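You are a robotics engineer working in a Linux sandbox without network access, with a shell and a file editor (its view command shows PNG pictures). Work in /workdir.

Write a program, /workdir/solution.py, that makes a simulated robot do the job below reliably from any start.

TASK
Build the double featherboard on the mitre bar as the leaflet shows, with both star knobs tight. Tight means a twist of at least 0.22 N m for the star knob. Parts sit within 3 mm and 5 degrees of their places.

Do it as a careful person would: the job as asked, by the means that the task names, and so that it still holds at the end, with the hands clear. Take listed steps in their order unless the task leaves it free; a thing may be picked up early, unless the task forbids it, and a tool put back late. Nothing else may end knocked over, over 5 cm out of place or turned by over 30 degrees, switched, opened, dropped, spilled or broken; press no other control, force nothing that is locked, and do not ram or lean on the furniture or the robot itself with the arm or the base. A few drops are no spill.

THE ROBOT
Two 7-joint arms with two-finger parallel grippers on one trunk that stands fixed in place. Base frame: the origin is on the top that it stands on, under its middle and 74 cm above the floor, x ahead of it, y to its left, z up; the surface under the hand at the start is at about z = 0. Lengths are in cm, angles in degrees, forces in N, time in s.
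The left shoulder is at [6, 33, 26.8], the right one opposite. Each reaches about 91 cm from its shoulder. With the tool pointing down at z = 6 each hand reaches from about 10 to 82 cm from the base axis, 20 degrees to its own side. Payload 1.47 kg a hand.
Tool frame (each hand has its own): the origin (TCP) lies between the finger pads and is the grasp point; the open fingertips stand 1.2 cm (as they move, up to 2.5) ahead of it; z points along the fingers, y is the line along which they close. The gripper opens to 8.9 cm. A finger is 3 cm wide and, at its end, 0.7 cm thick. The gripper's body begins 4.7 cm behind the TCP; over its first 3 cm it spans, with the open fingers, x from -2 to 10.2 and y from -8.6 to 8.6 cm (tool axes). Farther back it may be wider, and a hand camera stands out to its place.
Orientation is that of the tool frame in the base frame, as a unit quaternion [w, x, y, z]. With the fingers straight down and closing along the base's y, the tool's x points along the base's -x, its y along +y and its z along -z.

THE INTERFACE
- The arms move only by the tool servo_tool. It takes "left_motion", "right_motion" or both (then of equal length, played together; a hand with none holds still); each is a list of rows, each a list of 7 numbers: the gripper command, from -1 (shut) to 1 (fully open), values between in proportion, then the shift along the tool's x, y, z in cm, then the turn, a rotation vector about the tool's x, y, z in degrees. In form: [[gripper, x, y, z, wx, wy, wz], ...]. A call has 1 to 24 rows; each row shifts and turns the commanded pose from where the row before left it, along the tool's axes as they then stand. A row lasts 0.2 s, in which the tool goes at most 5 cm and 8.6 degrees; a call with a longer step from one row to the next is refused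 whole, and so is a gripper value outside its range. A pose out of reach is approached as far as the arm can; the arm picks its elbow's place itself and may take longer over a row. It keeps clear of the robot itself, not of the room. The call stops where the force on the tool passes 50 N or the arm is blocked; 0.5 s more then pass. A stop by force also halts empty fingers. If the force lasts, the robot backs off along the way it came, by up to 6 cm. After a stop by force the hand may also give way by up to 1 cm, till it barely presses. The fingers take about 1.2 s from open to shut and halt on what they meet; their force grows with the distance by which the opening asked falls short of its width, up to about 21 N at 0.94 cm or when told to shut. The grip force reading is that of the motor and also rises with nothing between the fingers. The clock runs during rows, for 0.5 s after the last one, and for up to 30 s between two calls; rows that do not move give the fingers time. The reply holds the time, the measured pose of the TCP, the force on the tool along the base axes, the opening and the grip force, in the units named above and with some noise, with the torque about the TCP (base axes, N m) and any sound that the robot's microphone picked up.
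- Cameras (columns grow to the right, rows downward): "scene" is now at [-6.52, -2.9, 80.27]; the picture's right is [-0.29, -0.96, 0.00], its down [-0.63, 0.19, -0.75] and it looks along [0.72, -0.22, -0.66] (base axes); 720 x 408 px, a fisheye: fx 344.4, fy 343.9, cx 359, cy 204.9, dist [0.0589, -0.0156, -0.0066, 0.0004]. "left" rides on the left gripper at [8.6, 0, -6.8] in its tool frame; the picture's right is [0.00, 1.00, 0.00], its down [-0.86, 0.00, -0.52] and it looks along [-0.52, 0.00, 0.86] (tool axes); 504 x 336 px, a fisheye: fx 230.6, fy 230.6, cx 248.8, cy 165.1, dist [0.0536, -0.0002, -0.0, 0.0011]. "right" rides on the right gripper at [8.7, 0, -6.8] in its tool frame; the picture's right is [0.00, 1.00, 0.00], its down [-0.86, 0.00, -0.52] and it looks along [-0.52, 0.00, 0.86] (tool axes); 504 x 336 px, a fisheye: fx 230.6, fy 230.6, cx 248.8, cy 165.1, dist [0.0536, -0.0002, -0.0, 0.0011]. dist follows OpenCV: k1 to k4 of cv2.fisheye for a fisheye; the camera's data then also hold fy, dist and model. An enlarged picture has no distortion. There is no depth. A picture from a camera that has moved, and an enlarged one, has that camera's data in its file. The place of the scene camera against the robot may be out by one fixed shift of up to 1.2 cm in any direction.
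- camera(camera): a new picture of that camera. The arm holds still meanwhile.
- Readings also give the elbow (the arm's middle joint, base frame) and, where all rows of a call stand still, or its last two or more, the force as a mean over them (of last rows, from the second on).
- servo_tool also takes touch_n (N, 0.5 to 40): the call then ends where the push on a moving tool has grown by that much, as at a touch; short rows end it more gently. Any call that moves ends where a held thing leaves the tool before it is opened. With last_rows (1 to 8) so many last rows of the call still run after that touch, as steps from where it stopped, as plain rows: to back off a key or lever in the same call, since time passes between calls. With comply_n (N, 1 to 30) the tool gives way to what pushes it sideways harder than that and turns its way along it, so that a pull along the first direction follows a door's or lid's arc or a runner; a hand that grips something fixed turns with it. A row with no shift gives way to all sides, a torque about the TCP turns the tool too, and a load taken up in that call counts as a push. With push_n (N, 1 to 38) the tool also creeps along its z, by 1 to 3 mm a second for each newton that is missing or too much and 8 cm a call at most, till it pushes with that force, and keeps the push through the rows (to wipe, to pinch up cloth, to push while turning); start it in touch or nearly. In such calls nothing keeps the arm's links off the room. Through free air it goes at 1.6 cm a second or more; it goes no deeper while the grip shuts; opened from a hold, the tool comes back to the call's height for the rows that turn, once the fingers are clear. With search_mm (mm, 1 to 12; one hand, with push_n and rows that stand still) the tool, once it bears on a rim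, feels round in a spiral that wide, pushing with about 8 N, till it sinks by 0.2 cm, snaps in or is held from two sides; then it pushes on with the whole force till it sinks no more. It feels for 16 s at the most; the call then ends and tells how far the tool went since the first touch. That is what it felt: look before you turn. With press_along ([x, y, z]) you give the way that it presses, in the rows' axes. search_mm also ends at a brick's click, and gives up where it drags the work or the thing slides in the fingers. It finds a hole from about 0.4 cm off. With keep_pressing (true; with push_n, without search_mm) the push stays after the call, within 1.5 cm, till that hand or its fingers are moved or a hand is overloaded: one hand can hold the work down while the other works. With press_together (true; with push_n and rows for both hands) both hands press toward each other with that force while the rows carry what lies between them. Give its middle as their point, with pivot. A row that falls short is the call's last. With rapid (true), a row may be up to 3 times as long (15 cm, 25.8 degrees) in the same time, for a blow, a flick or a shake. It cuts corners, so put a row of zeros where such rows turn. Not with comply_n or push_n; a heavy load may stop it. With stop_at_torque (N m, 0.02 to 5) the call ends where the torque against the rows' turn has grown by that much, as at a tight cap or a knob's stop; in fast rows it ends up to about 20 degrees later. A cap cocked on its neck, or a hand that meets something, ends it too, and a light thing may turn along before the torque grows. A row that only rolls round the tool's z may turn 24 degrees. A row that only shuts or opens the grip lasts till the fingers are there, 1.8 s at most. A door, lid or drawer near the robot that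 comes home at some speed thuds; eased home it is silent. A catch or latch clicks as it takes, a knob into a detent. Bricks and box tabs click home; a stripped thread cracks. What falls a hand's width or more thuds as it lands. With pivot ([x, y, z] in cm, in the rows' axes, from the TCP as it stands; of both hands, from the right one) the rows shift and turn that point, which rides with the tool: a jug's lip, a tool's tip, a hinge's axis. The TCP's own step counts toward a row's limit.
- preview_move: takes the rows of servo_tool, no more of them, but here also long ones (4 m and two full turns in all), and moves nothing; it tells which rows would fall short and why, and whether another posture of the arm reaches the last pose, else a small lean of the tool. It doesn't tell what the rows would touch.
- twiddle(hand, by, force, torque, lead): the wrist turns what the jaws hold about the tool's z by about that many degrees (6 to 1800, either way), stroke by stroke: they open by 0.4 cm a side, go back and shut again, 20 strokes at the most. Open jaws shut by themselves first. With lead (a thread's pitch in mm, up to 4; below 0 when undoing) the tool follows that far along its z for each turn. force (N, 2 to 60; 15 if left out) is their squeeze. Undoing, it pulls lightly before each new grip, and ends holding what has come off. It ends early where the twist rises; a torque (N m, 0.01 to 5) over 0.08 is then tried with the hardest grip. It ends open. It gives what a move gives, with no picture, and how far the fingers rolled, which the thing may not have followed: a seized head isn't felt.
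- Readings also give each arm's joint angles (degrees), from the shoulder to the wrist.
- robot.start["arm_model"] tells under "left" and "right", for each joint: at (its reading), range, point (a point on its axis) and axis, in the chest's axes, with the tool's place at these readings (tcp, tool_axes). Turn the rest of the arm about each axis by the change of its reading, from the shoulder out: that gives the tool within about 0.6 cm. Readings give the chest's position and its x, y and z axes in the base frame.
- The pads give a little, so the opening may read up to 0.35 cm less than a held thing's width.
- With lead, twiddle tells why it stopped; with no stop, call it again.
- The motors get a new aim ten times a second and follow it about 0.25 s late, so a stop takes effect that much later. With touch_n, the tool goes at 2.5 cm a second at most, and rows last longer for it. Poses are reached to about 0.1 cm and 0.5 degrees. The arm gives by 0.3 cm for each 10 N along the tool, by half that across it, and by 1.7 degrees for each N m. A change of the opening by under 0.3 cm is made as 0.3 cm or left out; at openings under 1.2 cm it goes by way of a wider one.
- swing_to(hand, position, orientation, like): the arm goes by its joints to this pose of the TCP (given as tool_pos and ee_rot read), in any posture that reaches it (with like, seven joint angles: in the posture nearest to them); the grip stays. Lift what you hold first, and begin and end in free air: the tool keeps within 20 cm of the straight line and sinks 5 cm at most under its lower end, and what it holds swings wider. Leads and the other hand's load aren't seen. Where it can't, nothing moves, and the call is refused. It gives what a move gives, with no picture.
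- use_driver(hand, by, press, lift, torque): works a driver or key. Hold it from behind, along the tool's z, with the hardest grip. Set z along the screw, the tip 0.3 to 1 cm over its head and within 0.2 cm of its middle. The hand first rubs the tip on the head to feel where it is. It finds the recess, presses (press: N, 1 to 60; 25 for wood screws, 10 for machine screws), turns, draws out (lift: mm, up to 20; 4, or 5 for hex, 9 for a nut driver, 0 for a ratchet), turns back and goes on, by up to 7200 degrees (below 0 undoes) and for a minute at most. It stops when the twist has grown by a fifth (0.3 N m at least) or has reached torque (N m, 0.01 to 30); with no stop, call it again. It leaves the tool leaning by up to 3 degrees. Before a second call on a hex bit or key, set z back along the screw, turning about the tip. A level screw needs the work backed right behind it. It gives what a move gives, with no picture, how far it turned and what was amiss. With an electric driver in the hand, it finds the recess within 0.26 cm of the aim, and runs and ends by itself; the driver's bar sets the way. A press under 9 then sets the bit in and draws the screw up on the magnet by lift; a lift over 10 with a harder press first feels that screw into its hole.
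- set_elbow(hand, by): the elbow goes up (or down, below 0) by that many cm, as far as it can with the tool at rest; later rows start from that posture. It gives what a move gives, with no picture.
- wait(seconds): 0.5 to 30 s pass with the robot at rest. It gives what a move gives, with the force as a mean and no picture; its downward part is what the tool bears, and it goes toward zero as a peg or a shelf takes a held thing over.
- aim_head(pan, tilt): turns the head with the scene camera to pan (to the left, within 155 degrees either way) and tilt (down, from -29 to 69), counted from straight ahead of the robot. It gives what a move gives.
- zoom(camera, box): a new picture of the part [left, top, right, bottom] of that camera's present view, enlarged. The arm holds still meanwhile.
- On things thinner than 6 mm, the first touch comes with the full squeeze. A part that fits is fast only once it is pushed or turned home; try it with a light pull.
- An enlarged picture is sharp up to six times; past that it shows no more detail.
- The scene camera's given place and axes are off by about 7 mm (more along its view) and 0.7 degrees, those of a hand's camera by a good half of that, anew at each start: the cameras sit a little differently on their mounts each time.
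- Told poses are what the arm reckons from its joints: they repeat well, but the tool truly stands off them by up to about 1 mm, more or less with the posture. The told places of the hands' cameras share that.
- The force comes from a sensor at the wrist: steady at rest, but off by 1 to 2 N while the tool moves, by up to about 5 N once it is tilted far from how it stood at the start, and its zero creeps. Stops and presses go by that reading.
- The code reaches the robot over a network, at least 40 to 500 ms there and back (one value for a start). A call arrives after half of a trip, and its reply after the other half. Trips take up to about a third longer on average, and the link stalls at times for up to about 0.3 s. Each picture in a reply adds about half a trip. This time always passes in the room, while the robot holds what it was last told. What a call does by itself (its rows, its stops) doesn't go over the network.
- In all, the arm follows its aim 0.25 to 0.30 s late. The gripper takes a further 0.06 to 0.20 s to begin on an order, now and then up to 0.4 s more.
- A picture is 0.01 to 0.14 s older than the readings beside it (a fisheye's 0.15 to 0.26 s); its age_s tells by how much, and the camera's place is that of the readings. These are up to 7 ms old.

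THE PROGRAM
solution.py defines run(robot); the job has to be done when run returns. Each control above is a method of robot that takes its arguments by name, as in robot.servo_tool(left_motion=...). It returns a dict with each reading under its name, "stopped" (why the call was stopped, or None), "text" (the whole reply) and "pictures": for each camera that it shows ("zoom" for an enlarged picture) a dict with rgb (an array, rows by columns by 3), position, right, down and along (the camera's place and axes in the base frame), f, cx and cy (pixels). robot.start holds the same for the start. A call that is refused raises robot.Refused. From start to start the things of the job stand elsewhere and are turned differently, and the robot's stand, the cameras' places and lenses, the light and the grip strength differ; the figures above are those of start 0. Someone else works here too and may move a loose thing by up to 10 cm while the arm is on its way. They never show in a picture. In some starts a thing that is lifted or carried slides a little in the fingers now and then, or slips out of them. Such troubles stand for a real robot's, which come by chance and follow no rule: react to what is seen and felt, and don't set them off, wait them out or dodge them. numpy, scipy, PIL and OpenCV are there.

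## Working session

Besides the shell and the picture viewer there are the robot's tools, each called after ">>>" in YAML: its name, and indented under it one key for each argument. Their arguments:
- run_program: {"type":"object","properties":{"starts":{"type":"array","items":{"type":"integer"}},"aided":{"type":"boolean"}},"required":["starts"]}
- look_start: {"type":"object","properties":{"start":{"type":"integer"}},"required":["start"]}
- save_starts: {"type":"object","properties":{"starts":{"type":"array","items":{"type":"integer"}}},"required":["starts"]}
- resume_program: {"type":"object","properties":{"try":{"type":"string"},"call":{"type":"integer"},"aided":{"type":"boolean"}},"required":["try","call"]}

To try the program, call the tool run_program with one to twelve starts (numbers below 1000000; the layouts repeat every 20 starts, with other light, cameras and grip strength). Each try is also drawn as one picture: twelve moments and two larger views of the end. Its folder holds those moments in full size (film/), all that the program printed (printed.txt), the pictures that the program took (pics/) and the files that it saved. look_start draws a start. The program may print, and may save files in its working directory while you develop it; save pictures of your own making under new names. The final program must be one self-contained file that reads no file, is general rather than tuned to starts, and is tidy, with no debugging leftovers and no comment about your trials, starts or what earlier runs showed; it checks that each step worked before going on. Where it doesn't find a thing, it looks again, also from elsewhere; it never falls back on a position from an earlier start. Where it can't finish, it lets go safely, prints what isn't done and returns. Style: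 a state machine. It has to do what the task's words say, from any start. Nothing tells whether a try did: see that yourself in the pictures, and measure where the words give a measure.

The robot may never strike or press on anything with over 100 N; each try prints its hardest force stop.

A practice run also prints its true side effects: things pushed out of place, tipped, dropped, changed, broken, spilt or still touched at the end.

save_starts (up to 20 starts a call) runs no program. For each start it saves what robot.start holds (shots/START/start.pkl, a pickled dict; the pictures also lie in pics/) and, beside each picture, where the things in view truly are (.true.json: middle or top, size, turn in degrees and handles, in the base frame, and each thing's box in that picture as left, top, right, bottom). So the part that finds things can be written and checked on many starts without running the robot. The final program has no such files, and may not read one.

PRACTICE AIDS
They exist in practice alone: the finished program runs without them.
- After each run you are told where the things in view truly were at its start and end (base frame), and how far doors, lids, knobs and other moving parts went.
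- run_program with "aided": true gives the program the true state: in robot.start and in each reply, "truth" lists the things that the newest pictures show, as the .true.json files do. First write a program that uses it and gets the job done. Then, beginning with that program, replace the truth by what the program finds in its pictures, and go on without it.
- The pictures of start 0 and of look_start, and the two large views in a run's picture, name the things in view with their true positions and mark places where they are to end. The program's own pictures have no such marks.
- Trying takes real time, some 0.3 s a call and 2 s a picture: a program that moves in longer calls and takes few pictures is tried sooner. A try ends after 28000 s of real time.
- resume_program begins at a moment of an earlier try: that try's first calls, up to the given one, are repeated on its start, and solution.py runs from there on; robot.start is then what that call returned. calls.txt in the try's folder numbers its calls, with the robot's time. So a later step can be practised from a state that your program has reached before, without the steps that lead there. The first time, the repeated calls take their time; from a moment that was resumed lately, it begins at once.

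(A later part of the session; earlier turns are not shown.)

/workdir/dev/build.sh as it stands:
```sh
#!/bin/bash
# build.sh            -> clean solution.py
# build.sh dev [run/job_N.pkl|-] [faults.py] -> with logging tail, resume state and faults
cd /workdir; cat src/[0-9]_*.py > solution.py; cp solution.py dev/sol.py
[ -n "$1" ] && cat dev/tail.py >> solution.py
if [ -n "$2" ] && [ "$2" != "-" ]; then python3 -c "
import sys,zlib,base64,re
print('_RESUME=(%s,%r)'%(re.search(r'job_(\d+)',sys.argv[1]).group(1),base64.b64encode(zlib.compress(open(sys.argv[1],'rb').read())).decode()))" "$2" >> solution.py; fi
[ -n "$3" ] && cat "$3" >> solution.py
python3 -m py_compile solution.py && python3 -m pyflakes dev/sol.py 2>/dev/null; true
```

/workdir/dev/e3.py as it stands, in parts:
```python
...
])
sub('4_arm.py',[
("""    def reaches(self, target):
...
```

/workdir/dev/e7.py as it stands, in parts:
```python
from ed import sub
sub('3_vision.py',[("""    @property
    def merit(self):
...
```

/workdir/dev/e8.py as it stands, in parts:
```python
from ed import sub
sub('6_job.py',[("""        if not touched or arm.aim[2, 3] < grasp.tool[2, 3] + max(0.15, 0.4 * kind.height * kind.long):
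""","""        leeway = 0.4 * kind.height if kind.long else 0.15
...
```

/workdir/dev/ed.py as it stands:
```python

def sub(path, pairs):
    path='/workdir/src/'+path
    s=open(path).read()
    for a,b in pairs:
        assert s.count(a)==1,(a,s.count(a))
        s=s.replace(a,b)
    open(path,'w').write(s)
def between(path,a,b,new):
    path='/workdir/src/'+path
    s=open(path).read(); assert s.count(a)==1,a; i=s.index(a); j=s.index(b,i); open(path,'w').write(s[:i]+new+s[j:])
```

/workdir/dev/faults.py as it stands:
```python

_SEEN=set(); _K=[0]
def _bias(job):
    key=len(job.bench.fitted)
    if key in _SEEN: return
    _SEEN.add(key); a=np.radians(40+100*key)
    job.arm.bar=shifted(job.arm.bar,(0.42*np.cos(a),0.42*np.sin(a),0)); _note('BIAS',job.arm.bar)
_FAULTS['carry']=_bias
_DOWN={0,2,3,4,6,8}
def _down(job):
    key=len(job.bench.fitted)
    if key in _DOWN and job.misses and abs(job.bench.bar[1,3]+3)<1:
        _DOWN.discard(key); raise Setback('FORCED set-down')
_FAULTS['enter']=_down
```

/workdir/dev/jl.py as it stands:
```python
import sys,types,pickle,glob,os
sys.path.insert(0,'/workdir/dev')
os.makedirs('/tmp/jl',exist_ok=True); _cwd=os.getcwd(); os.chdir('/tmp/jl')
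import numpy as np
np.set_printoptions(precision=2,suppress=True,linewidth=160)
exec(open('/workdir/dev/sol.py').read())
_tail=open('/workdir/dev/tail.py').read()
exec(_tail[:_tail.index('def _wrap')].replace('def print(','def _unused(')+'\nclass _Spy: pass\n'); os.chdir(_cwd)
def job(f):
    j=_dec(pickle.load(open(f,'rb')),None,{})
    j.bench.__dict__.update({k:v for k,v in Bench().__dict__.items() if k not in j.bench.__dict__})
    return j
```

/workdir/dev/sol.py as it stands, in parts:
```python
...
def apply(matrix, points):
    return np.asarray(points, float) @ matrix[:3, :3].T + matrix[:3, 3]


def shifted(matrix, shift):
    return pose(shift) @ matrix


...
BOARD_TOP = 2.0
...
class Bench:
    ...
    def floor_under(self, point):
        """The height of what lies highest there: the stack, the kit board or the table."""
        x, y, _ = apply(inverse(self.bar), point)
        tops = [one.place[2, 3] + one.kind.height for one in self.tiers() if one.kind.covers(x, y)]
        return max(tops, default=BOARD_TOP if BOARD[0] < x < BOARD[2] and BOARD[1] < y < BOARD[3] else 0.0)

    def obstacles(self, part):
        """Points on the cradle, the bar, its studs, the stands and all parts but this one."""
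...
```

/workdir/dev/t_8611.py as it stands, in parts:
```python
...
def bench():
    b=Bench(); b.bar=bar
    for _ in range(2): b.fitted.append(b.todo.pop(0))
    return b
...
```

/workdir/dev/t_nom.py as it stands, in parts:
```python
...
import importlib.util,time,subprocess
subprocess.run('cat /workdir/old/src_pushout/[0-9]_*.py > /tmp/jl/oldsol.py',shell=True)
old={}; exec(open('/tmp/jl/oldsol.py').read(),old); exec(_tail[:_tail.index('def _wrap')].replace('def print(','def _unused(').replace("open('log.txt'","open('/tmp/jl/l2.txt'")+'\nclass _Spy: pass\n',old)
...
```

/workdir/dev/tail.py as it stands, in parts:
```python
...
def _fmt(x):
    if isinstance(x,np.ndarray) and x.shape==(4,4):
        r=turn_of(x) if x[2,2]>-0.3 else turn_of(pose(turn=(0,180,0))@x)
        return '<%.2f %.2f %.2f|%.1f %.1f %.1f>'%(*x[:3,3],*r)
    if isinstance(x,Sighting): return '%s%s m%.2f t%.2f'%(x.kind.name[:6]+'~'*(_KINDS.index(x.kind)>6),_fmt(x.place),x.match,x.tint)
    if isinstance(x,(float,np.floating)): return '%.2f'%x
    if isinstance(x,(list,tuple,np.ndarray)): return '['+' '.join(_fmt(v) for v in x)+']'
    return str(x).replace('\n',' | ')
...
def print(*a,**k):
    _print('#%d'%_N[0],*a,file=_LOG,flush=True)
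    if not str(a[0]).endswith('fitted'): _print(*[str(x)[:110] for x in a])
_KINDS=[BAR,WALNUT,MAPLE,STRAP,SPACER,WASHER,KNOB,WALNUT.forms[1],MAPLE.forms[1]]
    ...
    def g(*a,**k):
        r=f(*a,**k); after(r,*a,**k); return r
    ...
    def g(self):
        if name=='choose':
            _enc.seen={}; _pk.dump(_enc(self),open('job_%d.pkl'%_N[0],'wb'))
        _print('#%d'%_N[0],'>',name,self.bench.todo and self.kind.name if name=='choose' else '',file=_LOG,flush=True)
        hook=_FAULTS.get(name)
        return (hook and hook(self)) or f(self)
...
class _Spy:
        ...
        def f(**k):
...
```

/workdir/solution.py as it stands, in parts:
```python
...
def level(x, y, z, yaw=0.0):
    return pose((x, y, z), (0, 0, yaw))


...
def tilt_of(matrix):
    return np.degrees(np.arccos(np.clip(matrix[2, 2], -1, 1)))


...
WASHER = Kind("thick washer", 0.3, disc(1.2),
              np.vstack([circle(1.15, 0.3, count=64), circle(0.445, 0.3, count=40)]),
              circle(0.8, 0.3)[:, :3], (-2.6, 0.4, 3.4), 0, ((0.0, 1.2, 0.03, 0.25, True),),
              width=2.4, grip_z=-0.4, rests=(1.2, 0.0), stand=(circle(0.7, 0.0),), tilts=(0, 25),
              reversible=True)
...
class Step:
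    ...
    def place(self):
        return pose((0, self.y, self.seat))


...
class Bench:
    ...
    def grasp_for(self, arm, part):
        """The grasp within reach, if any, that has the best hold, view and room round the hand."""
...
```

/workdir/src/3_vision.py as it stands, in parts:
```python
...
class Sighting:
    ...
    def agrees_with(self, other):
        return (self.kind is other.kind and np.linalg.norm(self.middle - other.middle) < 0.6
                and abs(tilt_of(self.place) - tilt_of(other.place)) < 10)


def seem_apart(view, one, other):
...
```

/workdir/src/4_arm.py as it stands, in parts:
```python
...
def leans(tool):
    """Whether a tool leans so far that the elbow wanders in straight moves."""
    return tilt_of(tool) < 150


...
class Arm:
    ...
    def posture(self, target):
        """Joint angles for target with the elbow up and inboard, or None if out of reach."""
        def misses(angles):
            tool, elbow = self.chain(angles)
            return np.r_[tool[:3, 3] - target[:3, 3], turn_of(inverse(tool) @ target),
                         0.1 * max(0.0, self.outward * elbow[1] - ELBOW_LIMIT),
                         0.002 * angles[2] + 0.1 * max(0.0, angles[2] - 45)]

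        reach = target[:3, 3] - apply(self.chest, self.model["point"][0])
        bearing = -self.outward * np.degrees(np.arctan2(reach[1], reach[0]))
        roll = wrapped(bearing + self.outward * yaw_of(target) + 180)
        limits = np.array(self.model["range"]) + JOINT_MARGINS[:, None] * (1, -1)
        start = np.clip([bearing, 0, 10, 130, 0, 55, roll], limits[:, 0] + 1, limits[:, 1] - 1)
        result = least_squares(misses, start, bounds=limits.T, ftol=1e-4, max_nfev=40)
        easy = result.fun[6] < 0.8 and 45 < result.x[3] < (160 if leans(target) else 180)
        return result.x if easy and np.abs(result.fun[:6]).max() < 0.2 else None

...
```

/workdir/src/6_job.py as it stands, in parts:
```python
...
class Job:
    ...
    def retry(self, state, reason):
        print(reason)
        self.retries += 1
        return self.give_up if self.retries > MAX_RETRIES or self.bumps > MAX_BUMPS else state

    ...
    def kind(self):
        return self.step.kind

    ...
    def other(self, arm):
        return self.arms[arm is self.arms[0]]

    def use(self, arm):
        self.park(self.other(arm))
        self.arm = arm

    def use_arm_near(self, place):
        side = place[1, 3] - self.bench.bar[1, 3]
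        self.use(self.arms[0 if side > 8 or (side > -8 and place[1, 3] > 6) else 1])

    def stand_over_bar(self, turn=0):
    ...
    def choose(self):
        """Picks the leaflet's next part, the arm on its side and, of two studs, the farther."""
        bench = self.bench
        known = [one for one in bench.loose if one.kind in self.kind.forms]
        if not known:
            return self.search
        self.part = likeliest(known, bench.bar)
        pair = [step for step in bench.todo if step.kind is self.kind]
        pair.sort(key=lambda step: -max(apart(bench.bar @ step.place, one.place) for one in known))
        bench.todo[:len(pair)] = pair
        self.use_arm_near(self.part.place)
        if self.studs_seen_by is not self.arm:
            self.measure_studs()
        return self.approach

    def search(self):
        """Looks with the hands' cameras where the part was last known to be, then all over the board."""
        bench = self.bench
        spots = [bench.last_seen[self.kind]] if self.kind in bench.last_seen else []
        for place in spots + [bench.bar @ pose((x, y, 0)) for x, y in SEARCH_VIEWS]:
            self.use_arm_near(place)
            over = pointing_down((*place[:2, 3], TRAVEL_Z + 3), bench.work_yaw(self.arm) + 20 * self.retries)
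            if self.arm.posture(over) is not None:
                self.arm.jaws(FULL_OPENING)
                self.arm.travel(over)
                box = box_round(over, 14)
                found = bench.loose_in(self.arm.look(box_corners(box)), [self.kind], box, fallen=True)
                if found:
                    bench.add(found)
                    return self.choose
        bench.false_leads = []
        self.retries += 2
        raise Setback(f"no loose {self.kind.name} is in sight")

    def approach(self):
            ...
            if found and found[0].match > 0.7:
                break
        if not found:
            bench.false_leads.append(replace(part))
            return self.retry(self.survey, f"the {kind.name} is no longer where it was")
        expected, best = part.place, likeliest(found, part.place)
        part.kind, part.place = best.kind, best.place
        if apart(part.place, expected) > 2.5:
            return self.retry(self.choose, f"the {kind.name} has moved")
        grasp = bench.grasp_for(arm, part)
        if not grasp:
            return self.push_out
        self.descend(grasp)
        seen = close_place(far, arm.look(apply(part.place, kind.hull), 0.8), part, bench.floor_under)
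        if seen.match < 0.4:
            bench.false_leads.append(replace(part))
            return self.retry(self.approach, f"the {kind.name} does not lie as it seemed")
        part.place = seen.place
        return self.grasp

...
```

```bash
cd /workdir/dev && python3 - <<'E'
from ed import sub
sub('3_vision.py',[("""        return (self.kind is other.kind and np.linalg.norm(self.middle - other.middle) < 0.6
                and abs(tilt_of(self.place) - tilt_of(other.place)) < 10)
""","""        return (self.kind is other.kind and np.linalg.norm(self.middle - other.middle) < 0.6
                and abs(tilt_of(self.place) - tilt_of(other.place)) < 10
                and abs(self.place[:3, 2] @ other.place[:3, 2]) > 0.9)
""")])
sub('4_arm.py',[("""        easy = result.fun[6] < 0.8 and 45 < result.x[3] < (160 if leans(target) else 180)
""","""        elbow_bend, wrist_bend = result.x[[3, 5]]    # with the wrist straight, the elbow wanders too
        easy = result.fun[6] < 0.8 and 45 < elbow_bend < (160 if leans(target) else 180) and wrist_bend > 15
""")])
sub('6_job.py',[("""        self.use_arm_near(self.part.place)
        if self.studs_seen_by""","""        arms = self.arms_by_nearness(self.part.place)
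        self.use(next((arm for arm in arms if bench.grasp_for(arm, self.part)), arms[0]))
        if self.studs_seen_by"""),
("""    def use_arm_near(self, place):
        side = place[1, 3] - self.bench.bar[1, 3]
        self.use(self.arms[0 if side > 8 or (side > -8 and place[1, 3] > 6) else 1])
""","""    def arms_by_nearness(self, place):
        side = place[1, 3] - self.bench.bar[1, 3]
        return self.arms if side > 8 or (side > -8 and place[1, 3] > 6) else self.arms[::-1]
"""),
("""            self.use_arm_near(place)
""","""            self.use(self.arms_by_nearness(place)[0])
"""),
('''"""Picks the leaflet's next part, the arm on its side and, of two studs, the farther."""''','''"""Picks the leaflet's next part, the nearer arm that can take it and, of two studs, the farther."""''')])
E
cd /workdir && dev/build.sh && awk 'length>110' solution.py; python3 dev/t_nom.py; ls runs/070_start8703/job_*; tail -30 runs/070_start8703/log.txt | cut -c1-200
```

```text
/workdir/runs/042_start7403/job_185.pkl clamp strap <40.91 6.86 4.44|-0.0 -0.0 -90.0> <40.91 6.86 4.52|-0.0 -0.0 -90.0>
/workdir/runs/042_start7403/job_218.pkl thick washer <25.49 27.66 4.66|-9.2 -7.0 -104.6> <25.49 27.66 4.74|-9.2 -7.0 -104.6>
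/workdir/runs/042_start7403/job_250.pkl thick washer <25.39 32.85 4.66|5.2 9.1 -59.8> <25.39 32.85 4.74|5.2 9.1 -59.8>
/workdir/runs/042_start7414/job_185.pkl clamp strap <41.02 -13.09 4.44|0.0 -0.0 89.9> <41.02 -13.09 4.52|0.0 -0.0 89.9>
/workdir/runs/042_start7414/job_212.pkl thick washer <25.51 7.16 4.44|-0.0 -0.0 -90.1> <25.51 7.16 4.52|-0.0 -0.0 -90.1>
/workdir/runs/042_start7400/job_185.pkl clamp strap <41.17 1.90 4.44|0.0 -0.0 90.1> <41.17 1.90 4.52|0.0 -0.0 90.1>
/workdir/runs/042_start7400/job_212.pkl thick washer <25.65 22.82 4.44|0.0 -0.0 -89.9> <25.65 22.82 4.52|0.0 -0.0 -89.9>
/workdir/runs/042_start7400/job_250.pkl thick washer <25.43 29.45 4.66|-10.5 -6.1 -119.5> <25.43 29.45 4.74|-10.5 -6.1 -119.5>
/workdir/runs/042_start7408/job_185.pkl clamp strap <40.98 -8.22 4.44|0.0 -0.0 89.9> <40.98 -8.22 4.52|0.0 -0.0 89.9>
/workdir/runs/042_start7408/job_212.pkl thick washer <25.71 12.13 4.44|-0.0 -0.0 -90.0> <25.71 12.13 4.52|-0.0 -0.0 -90.0>
/workdir/runs/042_start7401/job_185.pkl clamp strap <40.99 -3.19 4.44|0.0 -0.0 89.8> <40.99 -3.19 4.52|0.0 -0.0 89.8>
/workdir/runs/042_start7401/job_212.pkl thick washer <25.60 17.32 4.44|0.0 -0.0 -90.0> <25.60 17.32 4.52|0.0 -0.0 -90.0>
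/workdir/runs/042_start7401/job_249.pkl thick washer <25.60 22.56 4.44|0.0 -0.0 -90.0> <25.60 22.56 4.52|0.0 -0.0 -90.0>
45 5.028727054595947
2 None
2.93 ('<27.80 6.40 5.37|0.0 -0.0 75.0>', array([25.52, 14.88, 15.7 ]))
3.2 ('<27.80 6.40 5.37|0.0 -0.0 75.0>', array([25.52, 14.88, 15.7 ]))
runs/070_start8703/job_115.pkl
runs/070_start8703/job_121.pkl
runs/070_start8703/job_152.pkl
runs/070_start8703/job_184.pkl
runs/070_start8703/job_190.pkl
runs/070_start8703/job_221.pkl
runs/070_start8703/job_259.pkl
runs/070_start8703/job_292.pkl
runs/070_start8703/job_325.pkl
runs/070_start8703/job_360.pkl
runs/070_start8703/job_392.pkl
runs/070_start8703/job_421.pkl
runs/070_start8703/job_427.pkl
runs/070_start8703/job_435.pkl
runs/070_start8703/job_443.pkl
runs/070_start8703/job_451.pkl
runs/070_start8703/job_459.pkl
runs/070_start8703/job_467.pkl
runs/070_start8703/job_47.pkl
runs/070_start8703/job_475.pkl
runs/070_start8703/job_483.pkl
runs/070_start8703/job_491.pkl
runs/070_start8703/job_499.pkl
runs/070_start8703/job_507.pkl
runs/070_start8703/job_515.pkl
runs/070_start8703/job_83.pkl
  #510 loose  [thick <17.54 19.38 1.98|0.0 0.0 0.0> m0.78 t1.20]
  #510 resting <17.05 20.33 0.00|0.0 0.0 0.0> [0.94]
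  #510 resting <17.07 20.10 0.52|5.0 22.8 -14.9> [0.88]
  #510 resting <17.23 20.18 0.53|25.4 10.4 -133.0> [0.82]
  #510 resting <17.03 20.15 0.48|0.3 23.1 -0.0> [0.79]
  #510 resting <17.21 20.18 0.59|20.0 13.0 -118.6> [0.79]
  #510 resting <17.04 20.20 0.37|7.5 24.2 -29.5> [0.86]
  #510 loose {'fallen': True} [thick <17.05 20.33 0.00|0.0 0.0 0.0> m0.94 t1.20]
#510 > push_out 
#510 the left hand cannot get at the thick washer
#510 > recover 
#510 > survey 
  #515 loose  [star k<29.49 -20.52 1.97|0.0 0.0 -0.4> m0.83 t1.20 star k<29.51 -13.03 1.97|0.0 0.0 -0.5> m0.82 t1.17]
  #515 loose  [thick <16.12 19.42 3.19|0.0 0.0 0.0> m0.89 t1.17]
#515 > choose thick washer
#515 > approach 
  #515 grasp_for <16.11 19.42 5.57|-20.9 -12.1 -118.5> 4.00
  #518 loose  [thick <17.51 19.40 1.98|0.0 0.0 0.0> m0.79 t1.19]
  #518 resting <17.07 20.32 0.00|0.0 0.0 0.0> [0.93]
  #518 resting <17.07 20.12 0.48|4.8 23.2 -14.8> [0.87]
  #518 resting <17.06 20.19 0.38|7.2 24.3 -29.5> [0.85]
  #518 resting <17.08 20.08 0.50|2.2 23.8 -0.1> [0.87]
  #518 resting <17.03 20.29 0.20|9.2 25.8 -44.1> [0.84]
  #518 resting <17.23 20.18 0.59|20.4 13.9 -118.5> [0.74]
  #518 loose {'fallen': True} [thick <17.07 20.32 0.00|0.0 0.0 0.0> m0.93 t1.19]
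#518 > push_out 
#518 the left hand cannot get at the thick washer
#518 > give_up 
#519 not done: thick washer, star knob, star knob
#519 max left elbow y 39.2
```

```bash
cd /workdir/dev && python3 - <<'E'
from ed import sub
sub('6_job.py',[("""            return self.retry(self.choose, f"the {kind.name} has moved")
        grasp = bench.grasp_for(arm, part)
        if not grasp:
""","""            return self.retry(self.choose, f"the {kind.name} has moved")
        grasp = bench.grasp_for(arm, part)
        if not grasp and bench.grasp_for(self.other(arm), part):
            return self.retry(self.choose, f"only the other hand gets at the {kind.name}")
        if not grasp:
""")])
E
cd /workdir && dev/build.sh && awk 'length>110' solution.py; sed -i 's#old/src_pushout#old/src_v4#' dev/t_nom.py; python3 dev/t_nom.py; cat > dev/t_other.py <<'E'
exec(open('/workdir/dev/jl.py').read())
import time
j=job('/workdir/runs/070_start8703/job_515.pkl'); b=j.bench
p=[o for o in b.loose if o.kind is WASHER][0]
for w in ((17.07,20.32,0),(16,10,0),(14,0,0),(12,-10,0),(15,-20,0),(15,30,0),(6.5,1.9,0),(20,27,2),(21,33,2)):
    p.place=level(*w)
    for a in j.arms:
        t=time.time(); g=b.grasp_for(a,p); print(w,a.side,g and _fmt(g.tool),round(time.time()-t,1))
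E
python3 dev/t_other.py
```

```text
45 5.442043304443359
2 None
2.93 ('<27.80 6.40 5.37|0.0 -0.0 75.0>', array([25.52, 14.88, 15.7 ]))
3.2 ('<27.80 6.40 5.37|0.0 -0.0 75.0>', array([25.52, 14.88, 15.7 ]))
(17.07, 20.32, 0) left None 3.0
(17.07, 20.32, 0) right <16.17 20.32 2.44|0.0 -0.0 0.1> 0.5
(16, 10, 0) left <16.00 10.00 2.44|0.0 -0.0 0.1> 0.4
(16, 10, 0) right <16.00 10.00 2.44|0.0 -0.0 0.1> 0.4
(14, 0, 0) left <14.00 0.46 2.66|-7.8 -7.9 -89.7> 5.7
(14, 0, 0) right <14.00 -0.46 2.66|7.9 -7.8 89.8> 5.5
(12, -10, 0) left <12.00 -10.00 2.44|-0.0 -0.0 -179.9> 1.0
(12, -10, 0) right <12.00 -9.10 2.44|0.0 -0.0 90.1> 1.1
(15, -20, 0) left None 3.6
(15, -20, 0) right None 7.8
(15, 30, 0) left None 9.3
(15, 30, 0) right None 3.8
(6.5, 1.9, 0) left <6.73 2.30 2.66|-5.2 -9.1 -59.8> 8.8
(6.5, 1.9, 0) right <6.73 1.50 2.66|5.2 -9.1 59.9> 9.0
(20, 27, 2) left None 13.5
(20, 27, 2) right None 4.8
(21, 33, 2) left None 11.9
(21, 33, 2) right None 4.5
```

```bash
cd /workdir && grep -l "has moved\|no longer" runs/*/printed.txt | while read f; do d=$(dirname $f); echo "$d: $(grep -h 'has moved\|no longer\|DROP' $f | cut -c1-45 | sort | uniq -c | tr '\n' ';' | cut -c1-160)"; done | grep -v DROP; ls runs/069_start8602; cat runs/069_start8602/printed.txt
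```

```text
runs/009_start0:       8 setback in approach: the clamp strap is no lo;
runs/010_start14:       7 setback in approach: the spacer is no longer ;
runs/015_start0:       1 the spacer is no longer where it was;
runs/019_start3:       1 the maple comb has moved;
runs/022_start102:       2 the star knob has moved;
runs/022_start106:       1 the maple comb has moved;
runs/023_start0:       1 the clamp strap has moved;      3 the spacer has moved;      3 the spacer is no longer where it was;      2 the thick washer has moved;      6 the thick
runs/025_start0:       7 the spacer is no longer where it was;      2 the thick washer is no longer where it was;
runs/026_start0:       1 the maple comb is no longer where it was;
runs/027_start107:       1 the maple comb has moved;
runs/027_start113:       1 the maple comb has moved;
runs/027_start115:       2 the star knob has moved;
runs/027_start116:       1 the star knob has moved;
runs/031_start5200:       1 the thick washer has moved;
runs/031_start5201:       1 the maple comb has moved;
runs/031_start5207:       1 the maple comb has moved;
runs/031_start5214:       1 the walnut comb has moved;
runs/034_start5203:       1 the walnut comb has moved;
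runs/035_start5223:       1 the walnut comb has moved;
runs/035_start5225:       1 the walnut comb has moved;
runs/036_start0:       1 the maple comb is no longer where it was;
runs/037_start6310:       1 the star knob has moved;
runs/040_start109:       1 the maple comb has moved;
runs/041_start109:       1 the walnut comb has moved;
runs/041_start6317:       1 the thick washer has moved;
runs/042_start7402:       1 the walnut comb has moved;
runs/042_start7407:       1 the walnut comb has moved;
runs/042_start7409:       2 the maple comb is no longer where it was;
runs/049_start7403:       1 the maple comb has moved;
runs/050_start7405:       1 the walnut comb has moved;
runs/054_start7506:       1 the thick washer is no longer where it was;
runs/056_start7508:       1 the clamp strap is no longer where it was;
runs/057_start7514:       1 the spacer has moved;      1 the spacer is no longer where it was;
runs/064_start8500:       1 the maple comb has moved;
runs/064_start8503:       1 the walnut comb has moved;
runs/064_start8507:       1 the star knob has moved;
runs/064_start8508:       1 the maple comb has moved;
runs/069_start8602:       1 the maple comb has moved;
runs/069_start8611:       1 the spacer has moved;      2 the spacer is no longer where it was;
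runs/069_start8613:       1 the maple comb has moved;
calls.txt
film
film.png
pics
printed.txt
solution.py
walnut comb fitted
spacer fitted
spacer fitted
the maple comb does not lie as it seemed
the maple comb has moved
maple comb fitted
clamp strap fitted
thick washer fitted
thick washer fitted
star knob fitted
star knob fitted
the featherboard is built
```

```bash
cd /workdir && nproc && cat > dev/t_cover.py <<'E'
exec(open('/workdir/dev/jl.py').read())
import time,multiprocessing as mp
cv2.setNumThreads(1)
def one(a):
    d,kind_i,idx=a
    fs=sorted(glob.glob('/workdir/runs/%s/job_*.pkl'%d),key=lambda f:int(f.split('_')[-1][:-4]))
    kind=_KINDS[kind_i]
    j=[j for j in map(job,fs) if j.kind is kind][0]; b=j.bench
    p=sorted([o for o in b.loose if o.kind is kind],key=lambda o:o.place[1,3])[idx]; p0=p.place.copy()
    out=[]
    for r in (4,7,10):
        row=''
        for ang in range(0,360,30):
            p.place=shifted(p0,(r*np.cos(np.radians(ang)),r*np.sin(np.radians(ang)),0))
            hull=apply(p.place,kind.hull)
            ob=b.obstacles(p)
            if any(b.floor_under(c)!=BOARD_TOP for c in hull[::3]) or np.linalg.norm(hull[:,None,:2]-ob[:,:2],axis=2).min()<0.5: row+='.'; continue
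            arms=j.arms_by_nearness(p.place)
            row+='o' if b.grasp_for(arms[0],p) else '2' if b.grasp_for(arms[1],p) else 'X'
        out.append(row)
    return d,kind.name,p0[:2,3].round(1).tolist(),out
jobs=[(d,k,i) for d in ('042_start7414','042_start7408','042_start7401','042_start7400','042_start7403') for k,i in ((6,0),(6,1),(1,0),(2,0))]
with mp.Pool(4) as P:
    for r in P.imap(one,jobs): print(*r,flush=True)
E
OMP_NUM_THREADS=1 OPENBLAS_NUM_THREADS=1 timeout 550 python3 dev/t_cover.py
```

```text
2
042_start7414 star knob [29.6, -40.5] ['ooo.oooooooo', 'oo...ooooooo', 'ooo.oo.oo.oo']
042_start7414 star knob [29.6, -33.0] ['ooooooooo.oo', 'ooo.oooo...o', 'ooo.oo.oo.oo']
042_start7414 walnut comb [40.5, 12.1] ['oooooooooooo', '........ooo.', '......o.ooo.']
042_start7414 maple comb [40.6, -36.9] ['oooooooooooo', '..oooo.o....', '..o.o.......']
042_start7408 star knob [29.6, -35.6] ['ooo.oooooooo', 'oo...ooooooo', 'ooo.oo.oo.oo']
042_start7408 star knob [29.5, -28.1] ['ooooooooo.oo', 'ooo.oooo...o', 'ooo.oo.oo.oo']
042_start7408 walnut comb [40.5, 16.8] ['oooooooooooo', '..o.o...ooo.', '......o.o.o.']
042_start7408 maple comb [40.5, -32.1] ['oooooooooooo', '..oooo.o....', '..o.o.......']
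042_start7401 star knob [29.6, -30.8] ['ooo.oooooooo', 'oo...ooooooo', 'ooo.oo.oo.oo']
042_start7401 star knob [29.6, -23.2] ['ooooooooo.oo', 'ooo.oooo...o', 'ooo.oo.oo.oo']
042_start7401 walnut comb [40.5, 22.0] ['oooooooooooo', '........ooo.', '......o.ooo.']
042_start7401 maple comb [40.5, -27.2] ['oooooooooooo', '..oooo.o....', '..o.o.......']
042_start7400 star knob [29.4, -25.8] ['ooo.oooooooo', 'oo...ooooooo', 'ooo.oo.oo.oo']
042_start7400 star knob [29.4, -18.2] ['ooooooooo.oo', 'ooo.oooo...o', 'ooo.oo.oo.oo']
042_start7400 walnut comb [40.8, 27.4] ['oooooooooooo', '........ooo.', '......o.ooo.']
042_start7400 maple comb [40.5, -22.2] ['oooooooooooo', '..oooo.o....', '..o.o.......']
042_start7403 star knob [29.5, -20.6] ['ooo.oooooooo', 'oo...ooooooo', 'ooo.oo.oo.oo']
042_start7403 star knob [29.5, -13.0] ['ooooooooo.oo', 'ooo.oooo...o', 'ooo.oo.oo.oo']
042_start7403 walnut comb [40.5, 31.5] ['oooooooooooo', '..o.o...ooo.', '......o...o.']
042_start7403 maple comb [40.4, -17.2] ['oooooooooooo', '..oooo.o....', '..o.o.......']
```

```bash
cd /workdir
rm -rf old/src_v5; cp -r src old/src_v5; dev/build.sh dev - dev/fslip2.py
```

```text
(no output)
```

>>> run_program:
  starts: [8800,8803,8808,8814,8801,8805,8834,8823]
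  aided: true

```text
start 8800: the program ran to its end; ended at 739 s after 376 calls; force stops 0; side effects: none; picture: runs/071_start8800/film.png
truly, at the start (base frame, cm): walnut comb middle [41.8, 26.3, 2.8], turned -86.0 degrees; maple comb middle [41.7, -22.9, 2.8], turned -93.0 degrees; clamp strap middle [40.5, 2.0, 3.2], turned -90.0 degrees; spacer middle [31.5, 22.0, 3.1], turned -90.0 degrees; thick washer middle [25.0, 22.0, 3.3], turned -90.0 degrees; spacer middle [31.5, 28.0, 3.1], turned -90.0 degrees; thick washer middle [25.0, 28.0, 3.3], turned -90.0 degrees; star knob middle [29.5, -18.0, 3.4], turned -90.0 degrees; star knob middle [29.5, -25.5, 3.4], turned -90.0 degrees; mitre bar middle [28.5, 2.0, 6.1], turned -90.0 degrees; featherboard kit board middle [34.5, 2.0, 1.8], turned -90.0 degrees; featherboard leaflet middle [63.6, 7.9, 13.3], turned -88.0 degrees
truly, at the end (base frame, cm): walnut comb middle [29.7, 1.3, 3.7], turned -90.0 degrees; maple comb middle [41.7, -22.9, 2.8], turned -93.0 degrees; clamp strap middle [40.5, 2.0, 3.2], turned -90.0 degrees; spacer middle [22.4, 15.0, 3.1], turned 52.0 degrees; thick washer middle [25.0, 22.0, 3.3], turned -90.0 degrees; spacer middle [28.5, -2.4, 5.6], turned -89.0 degrees; thick washer middle [25.0, 28.0, 3.3], turned -90.0 degrees; star knob middle [29.5, -18.0, 3.4], turned -90.0 degrees; star knob middle [29.5, -25.5, 3.4], turned -90.0 degrees; mitre bar middle [28.5, 2.1, 6.1], turned -90.0 degrees; featherboard kit board middle [34.5, 2.0, 1.8], turned -90.0 degrees; featherboard leaflet middle [63.6, 7.9, 13.3], turned -88.0 degrees
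DROP 5.7 [('spacer', [28.7, 2.1, 5.7], -158.0, 90), ('spacer', [31.5, 28.0, 3.1], -90.0, 0)]
the spacer slipped in the fingers or out of them
the spacer is no longer where it was
the spacer is no longer where it was
the spacer is no longer where it was
no loose spacer is in sight
the spacer is no longer where it was
no loose spacer is in sight
the spacer has moved
the spacer has moved
the spacer has moved
the spacer has moved
the spacer is no longer where it was
the spacer has to be stood up
not done: spacer, maple comb, clamp strap, thick washer, thick washer, star knob, star knob
max left elbow y 32.8

start 8803: the program ran to its end; ended at 1107 s after 537 calls; force stops 0; side effects: none; picture: runs/071_start8803/film.png
truly, at the start (base frame, cm): walnut comb middle [41.8, 31.3, 2.8], turned -86.0 degrees; maple comb middle [41.7, -17.9, 2.8], turned -93.0 degrees; clamp strap middle [40.5, 7.0, 3.2], turned -90.0 degrees; spacer middle [31.5, 27.0, 3.1], turned -90.0 degrees; thick washer middle [25.0, 27.0, 3.3], turned -90.0 degrees; spacer middle [31.5, 33.0, 3.1], turned -90.0 degrees; thick washer middle [25.0, 33.0, 3.3], turned -90.0 degrees; star knob middle [29.5, -13.0, 3.4], turned -90.0 degrees; star knob middle [29.5, -20.5, 3.4], turned -90.0 degrees; featherboard leaflet middle [62.8, 8.5, 13.3], turned -90.0 degrees; featherboard kit board middle [34.5, 7.0, 1.8], turned -90.0 degrees; mitre bar middle [28.5, 7.0, 6.1], turned -90.0 degrees
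truly, at the end (base frame, cm): walnut comb middle [29.7, 6.1, 3.7], turned -89.0 degrees; maple comb middle [29.6, 6.1, 7.5], turned -89.0 degrees; clamp strap middle [28.4, 6.9, 8.7], turned -89.0 degrees; spacer middle [28.5, 2.4, 5.6], turned -89.0 degrees; thick washer middle [28.6, 2.5, 9.2], turned -80.0 degrees; spacer middle [28.4, 11.4, 5.6], turned -113.0 degrees; thick washer middle [28.4, 11.4, 9.2], turned -157.0 degrees; star knob middle [28.4, 11.4, 10.8], turned 96.0 degrees; star knob middle [28.6, 2.4, 10.8], turned 92.0 degrees; mitre bar middle [28.5, 6.9, 6.1], turned -89.0 degrees; featherboard kit board middle [34.5, 7.0, 1.8], turned -90.0 degrees; featherboard leaflet middle [62.8, 8.5, 13.3], turned -90.0 degrees
DROP 2.9 [('spacer', [28.5, 2.5, 5.6], -90.0, 0), ('spacer', [28.8, 13.5, 5.6], -90.0, 0)]
the spacer slipped in the fingers or out of them
DROP 8.9 [('thick ', [24.3, 12.2, 2.1], -179.0, 180), ('thick ', [25.0, 33.0, 3.3], -90.0, 0)]
the thick washer slipped in the fingers or out of them
the thick washer has moved
the thick washer slipped in the fingers or out of them
the thick washer slipped in the fingers or out of them
DROP 5.0 [('thick ', [28.5, 2.4, 9.3], -83.0, 180), ('thick ', [22.5, 18.7, 2.1], -154.0, 0)]
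the thick washer slipped in the fingers or out of them
the thick washer has moved
the featherboard is built
max left elbow y 36.81

start 8808: the program ran to its end; ended at 1380 s after 610 calls; force stops 0; side effects: none; picture: runs/071_start8808/film.png
truly, at the start (base frame, cm): walnut comb middle [41.7, 16.3, 2.8], turned -86.0 degrees; maple comb middle [41.7, -32.8, 2.8], turned -93.0 degrees; clamp strap middle [40.5, -8.0, 3.2], turned -90.0 degrees; spacer middle [31.5, 12.0, 3.1], turned -90.0 degrees; thick washer middle [25.0, 12.0, 3.3], turned -90.0 degrees; spacer middle [31.5, 18.0, 3.1], turned -90.0 degrees; thick washer middle [25.0, 18.0, 3.3], turned -90.0 degrees; star knob middle [29.5, -28.0, 3.4], turned -90.0 degrees; star knob middle [29.5, -35.5, 3.4], turned -90.0 degrees; featherboard leaflet middle [63.1, -6.7, 13.3], turned -86.0 degrees; mitre bar middle [28.5, -8.0, 6.1], turned -90.0 degrees; featherboard kit board middle [34.5, -8.0, 1.8], turned -90.0 degrees
truly, at the end (base frame, cm): walnut comb middle [29.7, -8.6, 3.7], turned -90.0 degrees; maple comb middle [29.6, -8.6, 7.5], turned -90.0 degrees; clamp strap middle [28.4, -7.8, 8.7], turned -90.0 degrees; spacer middle [28.4, -12.4, 5.6], turned -90.0 degrees; thick washer middle [28.5, -12.4, 9.2], turned -22.0 degrees; spacer middle [28.4, -3.4, 5.6], turned -98.0 degrees; thick washer middle [28.4, -3.4, 9.2], turned -88.0 degrees; star knob middle [28.4, -3.4, 10.8], turned 94.0 degrees; star knob middle [28.5, -12.4, 10.8], turned -87.0 degrees; mitre bar middle [28.5, -7.9, 6.1], turned -90.0 degrees; featherboard kit board middle [34.5, -8.0, 1.8], turned -90.0 degrees; featherboard leaflet middle [63.1, -6.7, 13.3], turned -86.0 degrees
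DROP 8.3 [('thick ', [27.8, -5.9, 9.3], -89.0, 0), ('thick ', [25.0, 18.0, 3.3], -90.0, 0)]
the thick washer slipped in the fingers or out of them
DROP 8.8 [('star k', [35.6, -11.8, 3.5], 96.0, 58), ('star k', [29.5, -35.5, 3.4], -90.0, 0)]
the star knob slipped in the fingers or out of them
the star knob has moved
the fingers had no room at the star knob
the star knob has to be stood up
DROP 6.9 [('star k', [28.5, -3.4, 10.8], 93.0, 0), ('star k', [33.3, -21.5, 3.4], -128.0, 180)]
the star knob slipped in the fingers or out of them
the star knob has moved
the star knob does not lie as it seemed
the star knob has to be stood up
the star knob has to be stood up
the featherboard is built
max left elbow y 32.71

start 8814: the program ran to its end; ended at 1229 s after 632 calls; force stops 0; side effects: none; picture: runs/071_start8814/film.png
truly, at the start (base frame, cm): walnut comb middle [41.7, 11.3, 2.8], turned -86.0 degrees; maple comb middle [41.7, -37.8, 2.8], turned -93.0 degrees; clamp strap middle [40.5, -13.0, 3.2], turned -90.0 degrees; spacer middle [31.5, 7.0, 3.1], turned -90.0 degrees; thick washer middle [25.0, 7.0, 3.3], turned -90.0 degrees; spacer middle [31.5, 13.0, 3.1], turned -90.0 degrees; thick washer middle [25.0, 13.0, 3.3], turned -90.0 degrees; star knob middle [29.5, -33.0, 3.4], turned -90.0 degrees; star knob middle [29.5, -40.5, 3.4], turned -90.0 degrees; mitre bar middle [28.5, -13.0, 6.1], turned -90.0 degrees; featherboard kit board middle [34.5, -13.0, 1.8], turned -90.0 degrees; featherboard leaflet middle [63.4, -14.9, 13.3], turned -92.0 degrees
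truly, at the end (base frame, cm): walnut comb middle [29.7, -13.9, 3.7], turned -90.0 degrees; maple comb middle [29.6, -13.8, 7.5], turned -90.0 degrees; clamp strap middle [28.5, -13.0, 8.7], turned -90.0 degrees; spacer middle [28.5, -17.6, 5.6], turned -90.0 degrees; thick washer middle [28.4, -17.6, 9.3], turned -69.0 degrees; spacer middle [28.4, -8.6, 5.6], turned 172.0 degrees; thick washer middle [28.4, -17.6, 9.6], turned -91.0 degrees; star knob middle [29.5, -33.0, 3.4], turned -90.0 degrees; star knob middle [29.5, -40.5, 3.4], turned -90.0 degrees; mitre bar middle [28.5, -13.1, 6.1], turned -90.0 degrees; featherboard kit board middle [34.5, -13.0, 1.8], turned -90.0 degrees; featherboard leaflet middle [63.4, -14.9, 13.3], turned -92.0 degrees
DROP 2.9 [('spacer', [28.5, -17.5, 5.6], -90.0, 0), ('spacer', [37.1, 5.0, 3.2], 126.0, 90)]
the spacer slipped in the fingers or out of them
the spacer is no longer where it was
the spacer has to be stood up
DROP 0.5 [('thick ', [28.0, -16.5, 10.2], -146.0, 90), ('thick ', [25.0, 13.0, 3.3], -90.0, 0)]
the thick washer slipped in the fingers or out of them
the thick washer is no longer where it was
no loose thick washer is in sight
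no loose thick washer is in sight
the thick washer is no longer where it was
no loose thick washer is in sight
the thick washer is no longer where it was
no loose thick washer is in sight
no loose thick washer is in sight
not done: thick washer, star knob, star knob
max left elbow y 33.49

start 8801: the program ran to its end; ended at 1206 s after 498 calls; force stops 0; side effects: none; picture: runs/071_start8801/film.png
truly, at the start (base frame, cm): walnut comb middle [41.8, 21.3, 2.8], turned -86.0 degrees; maple comb middle [41.7, -27.9, 2.8], turned -93.0 degrees; clamp strap middle [40.5, -3.0, 3.2], turned -90.0 degrees; spacer middle [31.5, 17.0, 3.1], turned -90.0 degrees; thick washer middle [25.0, 17.0, 3.3], turned -90.0 degrees; spacer middle [31.5, 23.0, 3.1], turned -90.0 degrees; thick washer middle [25.0, 23.0, 3.3], turned -90.0 degrees; star knob middle [29.5, -23.0, 3.4], turned -90.0 degrees; star knob middle [29.5, -30.5, 3.4], turned -90.0 degrees; mitre bar middle [28.5, -3.0, 6.1], turned -90.0 degrees; featherboard kit board middle [34.5, -3.0, 1.8], turned -90.0 degrees; featherboard leaflet middle [64.1, 7.0, 13.3], turned -91.0 degrees
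truly, at the end (base frame, cm): walnut comb middle [29.7, -3.8, 3.7], turned -91.0 degrees; maple comb middle [29.7, -3.8, 7.5], turned -90.0 degrees; clamp strap middle [28.5, -3.0, 8.7], turned -90.0 degrees; spacer middle [28.5, -7.6, 5.6], turned -90.0 degrees; thick washer middle [28.5, -7.5, 9.2], turned -179.0 degrees; spacer middle [28.5, 1.5, 5.6], turned -91.0 degrees; thick washer middle [28.5, 1.5, 9.2], turned -91.0 degrees; star knob middle [28.5, 1.4, 10.8], turned 95.0 degrees; star knob middle [28.4, -7.6, 10.8], turned 93.0 degrees; mitre bar middle [28.5, -3.1, 6.1], turned -91.0 degrees; featherboard kit board middle [34.5, -3.0, 1.8], turned -90.0 degrees; featherboard leaflet middle [64.1, 7.0, 13.3], turned -91.0 degrees
DROP 5.2 [('spacer', [29.0, -4.0, 5.6], -90.0, 0), ('spacer', [31.5, 23.0, 3.1], -90.0, 0)]
the spacer slipped in the fingers or out of them
DROP 8.6 [('thick ', [23.4, 0.3, 2.1], -90.0, 0), ('thick ', [25.0, 23.0, 3.3], -90.0, 0)]
the thick washer slipped in the fingers or out of them
the thick washer has moved
DROP 4.7 [('star k', [28.7, -2.3, 10.5], -87.0, 0), ('star k', [29.5, -30.5, 3.4], -90.0, 0)]
the star knob slipped in the fingers or out of them
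the star knob does not lie as it seemed
the star knob has moved
the featherboard is built
max left elbow y 33.19

start 8805: the program ran to its end; ended at 1255 s after 551 calls; force stops 0; side effects: none; picture: runs/071_start8805/film.png
truly, at the start (base frame, cm): walnut comb middle [41.8, 26.3, 2.8], turned -86.0 degrees; maple comb middle [41.7, -22.9, 2.8], turned -93.0 degrees; clamp strap middle [40.5, 2.0, 3.2], turned -90.0 degrees; spacer middle [31.5, 22.0, 3.1], turned -90.0 degrees; thick washer middle [25.0, 22.0, 3.3], turned -90.0 degrees; spacer middle [31.5, 28.0, 3.1], turned -90.0 degrees; thick washer middle [25.0, 28.0, 3.3], turned -90.0 degrees; star knob middle [29.5, -18.0, 3.4], turned -90.0 degrees; star knob middle [29.5, -25.5, 3.4], turned -90.0 degrees; featherboard leaflet middle [63.5, 0.5, 13.3], turned -92.0 degrees; featherboard kit board middle [34.5, 2.0, 1.8], turned -90.0 degrees; mitre bar middle [28.5, 2.0, 6.1], turned -90.0 degrees
truly, at the end (base frame, cm): walnut comb middle [29.7, 1.2, 3.7], turned -89.0 degrees; maple comb middle [29.6, 1.2, 7.5], turned -89.0 degrees; clamp strap middle [28.5, 2.0, 8.7], turned -89.0 degrees; spacer middle [28.5, -2.5, 5.6], turned -89.0 degrees; thick washer middle [28.6, -2.5, 9.2], turned -179.0 degrees; spacer middle [28.4, 6.5, 5.6], turned -89.0 degrees; thick washer middle [28.4, 6.4, 9.2], turned -111.0 degrees; star knob middle [28.6, -2.5, 10.8], turned 94.0 degrees; star knob middle [28.4, 6.5, 10.8], turned 98.0 degrees; mitre bar middle [28.5, 2.0, 6.1], turned -89.0 degrees; featherboard kit board middle [34.5, 2.0, 1.8], turned -90.0 degrees; featherboard leaflet middle [63.5, 0.5, 13.3], turned -92.0 degrees
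DROP 2.2 [('spacer', [28.4, -2.4, 5.6], -90.0, 0), ('spacer', [28.4, 6.6, 5.6], -90.0, 0)]
the spacer slipped in the fingers or out of them
DROP 7.9 [('thick ', [27.5, 4.8, 9.3], -90.0, 0), ('thick ', [25.0, 28.0, 3.3], -90.0, 0)]
the thick washer slipped in the fingers or out of them
DROP 2.6 [('star k', [34.5, 3.2, 3.4], -84.0, 180), ('star k', [29.5, -25.5, 3.4], -90.0, 0)]
the star knob slipped in the fingers or out of them
the star knob is no longer where it was
the star knob has moved
the star knob has to be stood up
the star knob has moved
the right hand cannot get at the star knob
the star knob has to be stood up
the featherboard is built
max left elbow y 40.61

start 8834: the program ran to its end; ended at 1725 s after 559 calls; force stops 0; side effects: none; picture: runs/071_start8834/film.png
truly, at the start (base frame, cm): walnut comb middle [41.7, 11.3, 2.8], turned -86.0 degrees; maple comb middle [41.7, -37.8, 2.8], turned -93.0 degrees; clamp strap middle [40.5, -13.0, 3.2], turned -90.0 degrees; spacer middle [31.5, 7.0, 3.1], turned -90.0 degrees; thick washer middle [25.0, 7.0, 3.3], turned -90.0 degrees; spacer middle [31.5, 13.0, 3.1], turned -90.0 degrees; thick washer middle [25.0, 13.0, 3.3], turned -90.0 degrees; star knob middle [29.5, -33.0, 3.4], turned -90.0 degrees; star knob middle [29.5, -40.5, 3.4], turned -90.0 degrees; featherboard kit board middle [34.5, -13.0, 1.8], turned -90.0 degrees; mitre bar middle [28.5, -13.0, 6.1], turned -90.0 degrees; featherboard leaflet middle [63.4, -14.9, 13.3], turned -92.0 degrees
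truly, at the end (base frame, cm): walnut comb middle [29.7, -13.8, 3.7], turned -90.0 degrees; maple comb middle [29.7, -13.8, 7.5], turned -90.0 degrees; clamp strap middle [28.5, -13.0, 8.7], turned -90.0 degrees; spacer middle [28.5, -17.5, 5.6], turned -90.0 degrees; thick washer middle [28.6, -17.5, 9.2], turned -152.0 degrees; spacer middle [28.5, -8.5, 5.6], turned -89.0 degrees; thick washer middle [28.4, -8.5, 9.2], turned 69.0 degrees; star knob middle [30.8, -13.3, 10.1], turned -78.0 degrees; star knob middle [28.4, -8.5, 10.8], turned 94.0 degrees; mitre bar middle [28.5, -13.0, 6.1], turned -89.0 degrees; featherboard kit board middle [34.5, -13.0, 1.8], turned -90.0 degrees; featherboard leaflet middle [63.4, -14.9, 13.3], turned -92.0 degrees
DROP 2.5 [('thick ', [28.4, -15.9, 9.3], -102.0, 0), ('thick ', [25.0, 13.0, 3.3], -90.0, 0)]
the thick washer slipped in the fingers or out of them
the thick washer slipped in the fingers or out of them
DROP 6.3 [('thick ', [28.5, -17.4, 9.3], -152.0, 0), ('thick ', [27.6, -3.6, 3.1], -90.0, 0)]
the thick washer slipped in the fingers or out of them
DROP 8.2 [('star k', [30.5, -13.3, 10.1], -75.0, 90), ('star k', [29.5, -40.5, 3.4], -90.0, 0)]
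the star knob slipped in the fingers or out of them
the star knob is no longer where it was
the fingers had no room at the star knob
the fingers had no room at the star knob
the right hand cannot get at the star knob
the right hand cannot get at the star knob
the right hand cannot get at the star knob
the right hand cannot get at the star knob
the right hand cannot get at the star knob
the right hand cannot get at the star knob
the right hand cannot get at the star knob
the right hand cannot get at the star knob
the right hand cannot get at the star knob
the right hand cannot get at the star knob
the right hand cannot get at the star knob
the right hand cannot get at the star knob
the right hand cannot get at the star knob
not done: star knob
max left elbow y 31.61

start 8823: the program ran to its end; ended at 1441 s after 644 calls; force stops 0; side effects: none; picture: runs/071_start8823/film.png
truly, at the start (base frame, cm): walnut comb middle [41.7, 31.3, 2.8], turned -86.0 degrees; maple comb middle [41.7, -17.8, 2.8], turned -93.0 degrees; clamp strap middle [40.5, 7.0, 3.2], turned -90.0 degrees; spacer middle [31.5, 27.0, 3.1], turned -90.0 degrees; thick washer middle [25.0, 27.0, 3.3], turned -90.0 degrees; spacer middle [31.5, 33.0, 3.1], turned -90.0 degrees; thick washer middle [25.0, 33.0, 3.3], turned -90.0 degrees; star knob middle [29.5, -13.0, 3.4], turned -90.0 degrees; star knob middle [29.5, -20.5, 3.4], turned -90.0 degrees; featherboard leaflet middle [62.8, 8.6, 13.3], turned -90.0 degrees; featherboard kit board middle [34.5, 7.0, 1.8], turned -90.0 degrees; mitre bar middle [28.5, 7.0, 6.1], turned -90.0 degrees
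truly, at the end (base frame, cm): walnut comb middle [29.6, 6.1, 3.7], turned -89.0 degrees; maple comb middle [29.6, 6.1, 7.5], turned -89.0 degrees; clamp strap middle [28.4, 6.9, 8.7], turned -89.0 degrees; spacer middle [28.5, 2.4, 5.6], turned -109.0 degrees; thick washer middle [28.6, 2.4, 9.2], turned -108.0 degrees; spacer middle [28.4, 11.4, 5.6], turned -133.0 degrees; thick washer middle [28.4, 11.4, 9.2], turned -67.0 degrees; star knob middle [28.4, 11.4, 10.8], turned 101.0 degrees; star knob middle [28.6, 2.4, 10.8], turned 92.0 degrees; mitre bar middle [28.5, 6.9, 6.1], turned -89.0 degrees; featherboard kit board middle [34.5, 7.0, 1.8], turned -90.0 degrees; featherboard leaflet middle [62.8, 8.6, 13.3], turned -90.0 degrees
DROP 3.2 [('walnut', [34.9, 8.1, 2.8], -90.0, 180)]
the walnut comb slipped in the fingers or out of them
the walnut comb has moved
the fingers had no room at the walnut comb
the walnut comb lies upside down
DROP 1.4 [('spacer', [28.4, 2.5, 5.6], -90.0, 0), ('spacer', [29.1, 28.9, 3.2], -131.0, 90)]
the spacer slipped in the fingers or out of them
the spacer is no longer where it was
the spacer has to be stood up
DROP 4.1 [('maple ', [36.0, 3.9, 3.2], -91.0, 170)]
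the maple comb slipped in the fingers or out of them
the maple comb has moved
the fingers had no room at the maple comb
the maple comb lies upside down
the featherboard is built
max left elbow y 33.71
```

```bash
cd /workdir; cat dev/show.sh; grep -v " resting \| studs \| held \| sunk " runs/071_start8814/log.txt | awk '/DROP 0.5/{f=1} f' | cut -c1-230 | head -90
```

```text
#!/bin/bash
# compact log of a run
d=$(ls -d /workdir/runs/$1* | head -1)
grep -v "resting <.*\[[-0-9.]*\]$\|studs <\| held <\| sunk \|> carry\|> grasp\|> lower\|> enter\|> approach\|> verify\|> recover\|> choose\|calibrated" $d/log.txt | sed "s/{'fallen': True}/F/; s/-0\.0 /0 /g; s/ 0\.0 / 0 /g; s/|0\.0 /|0 /g" | cut -c1-${2:-170}
```

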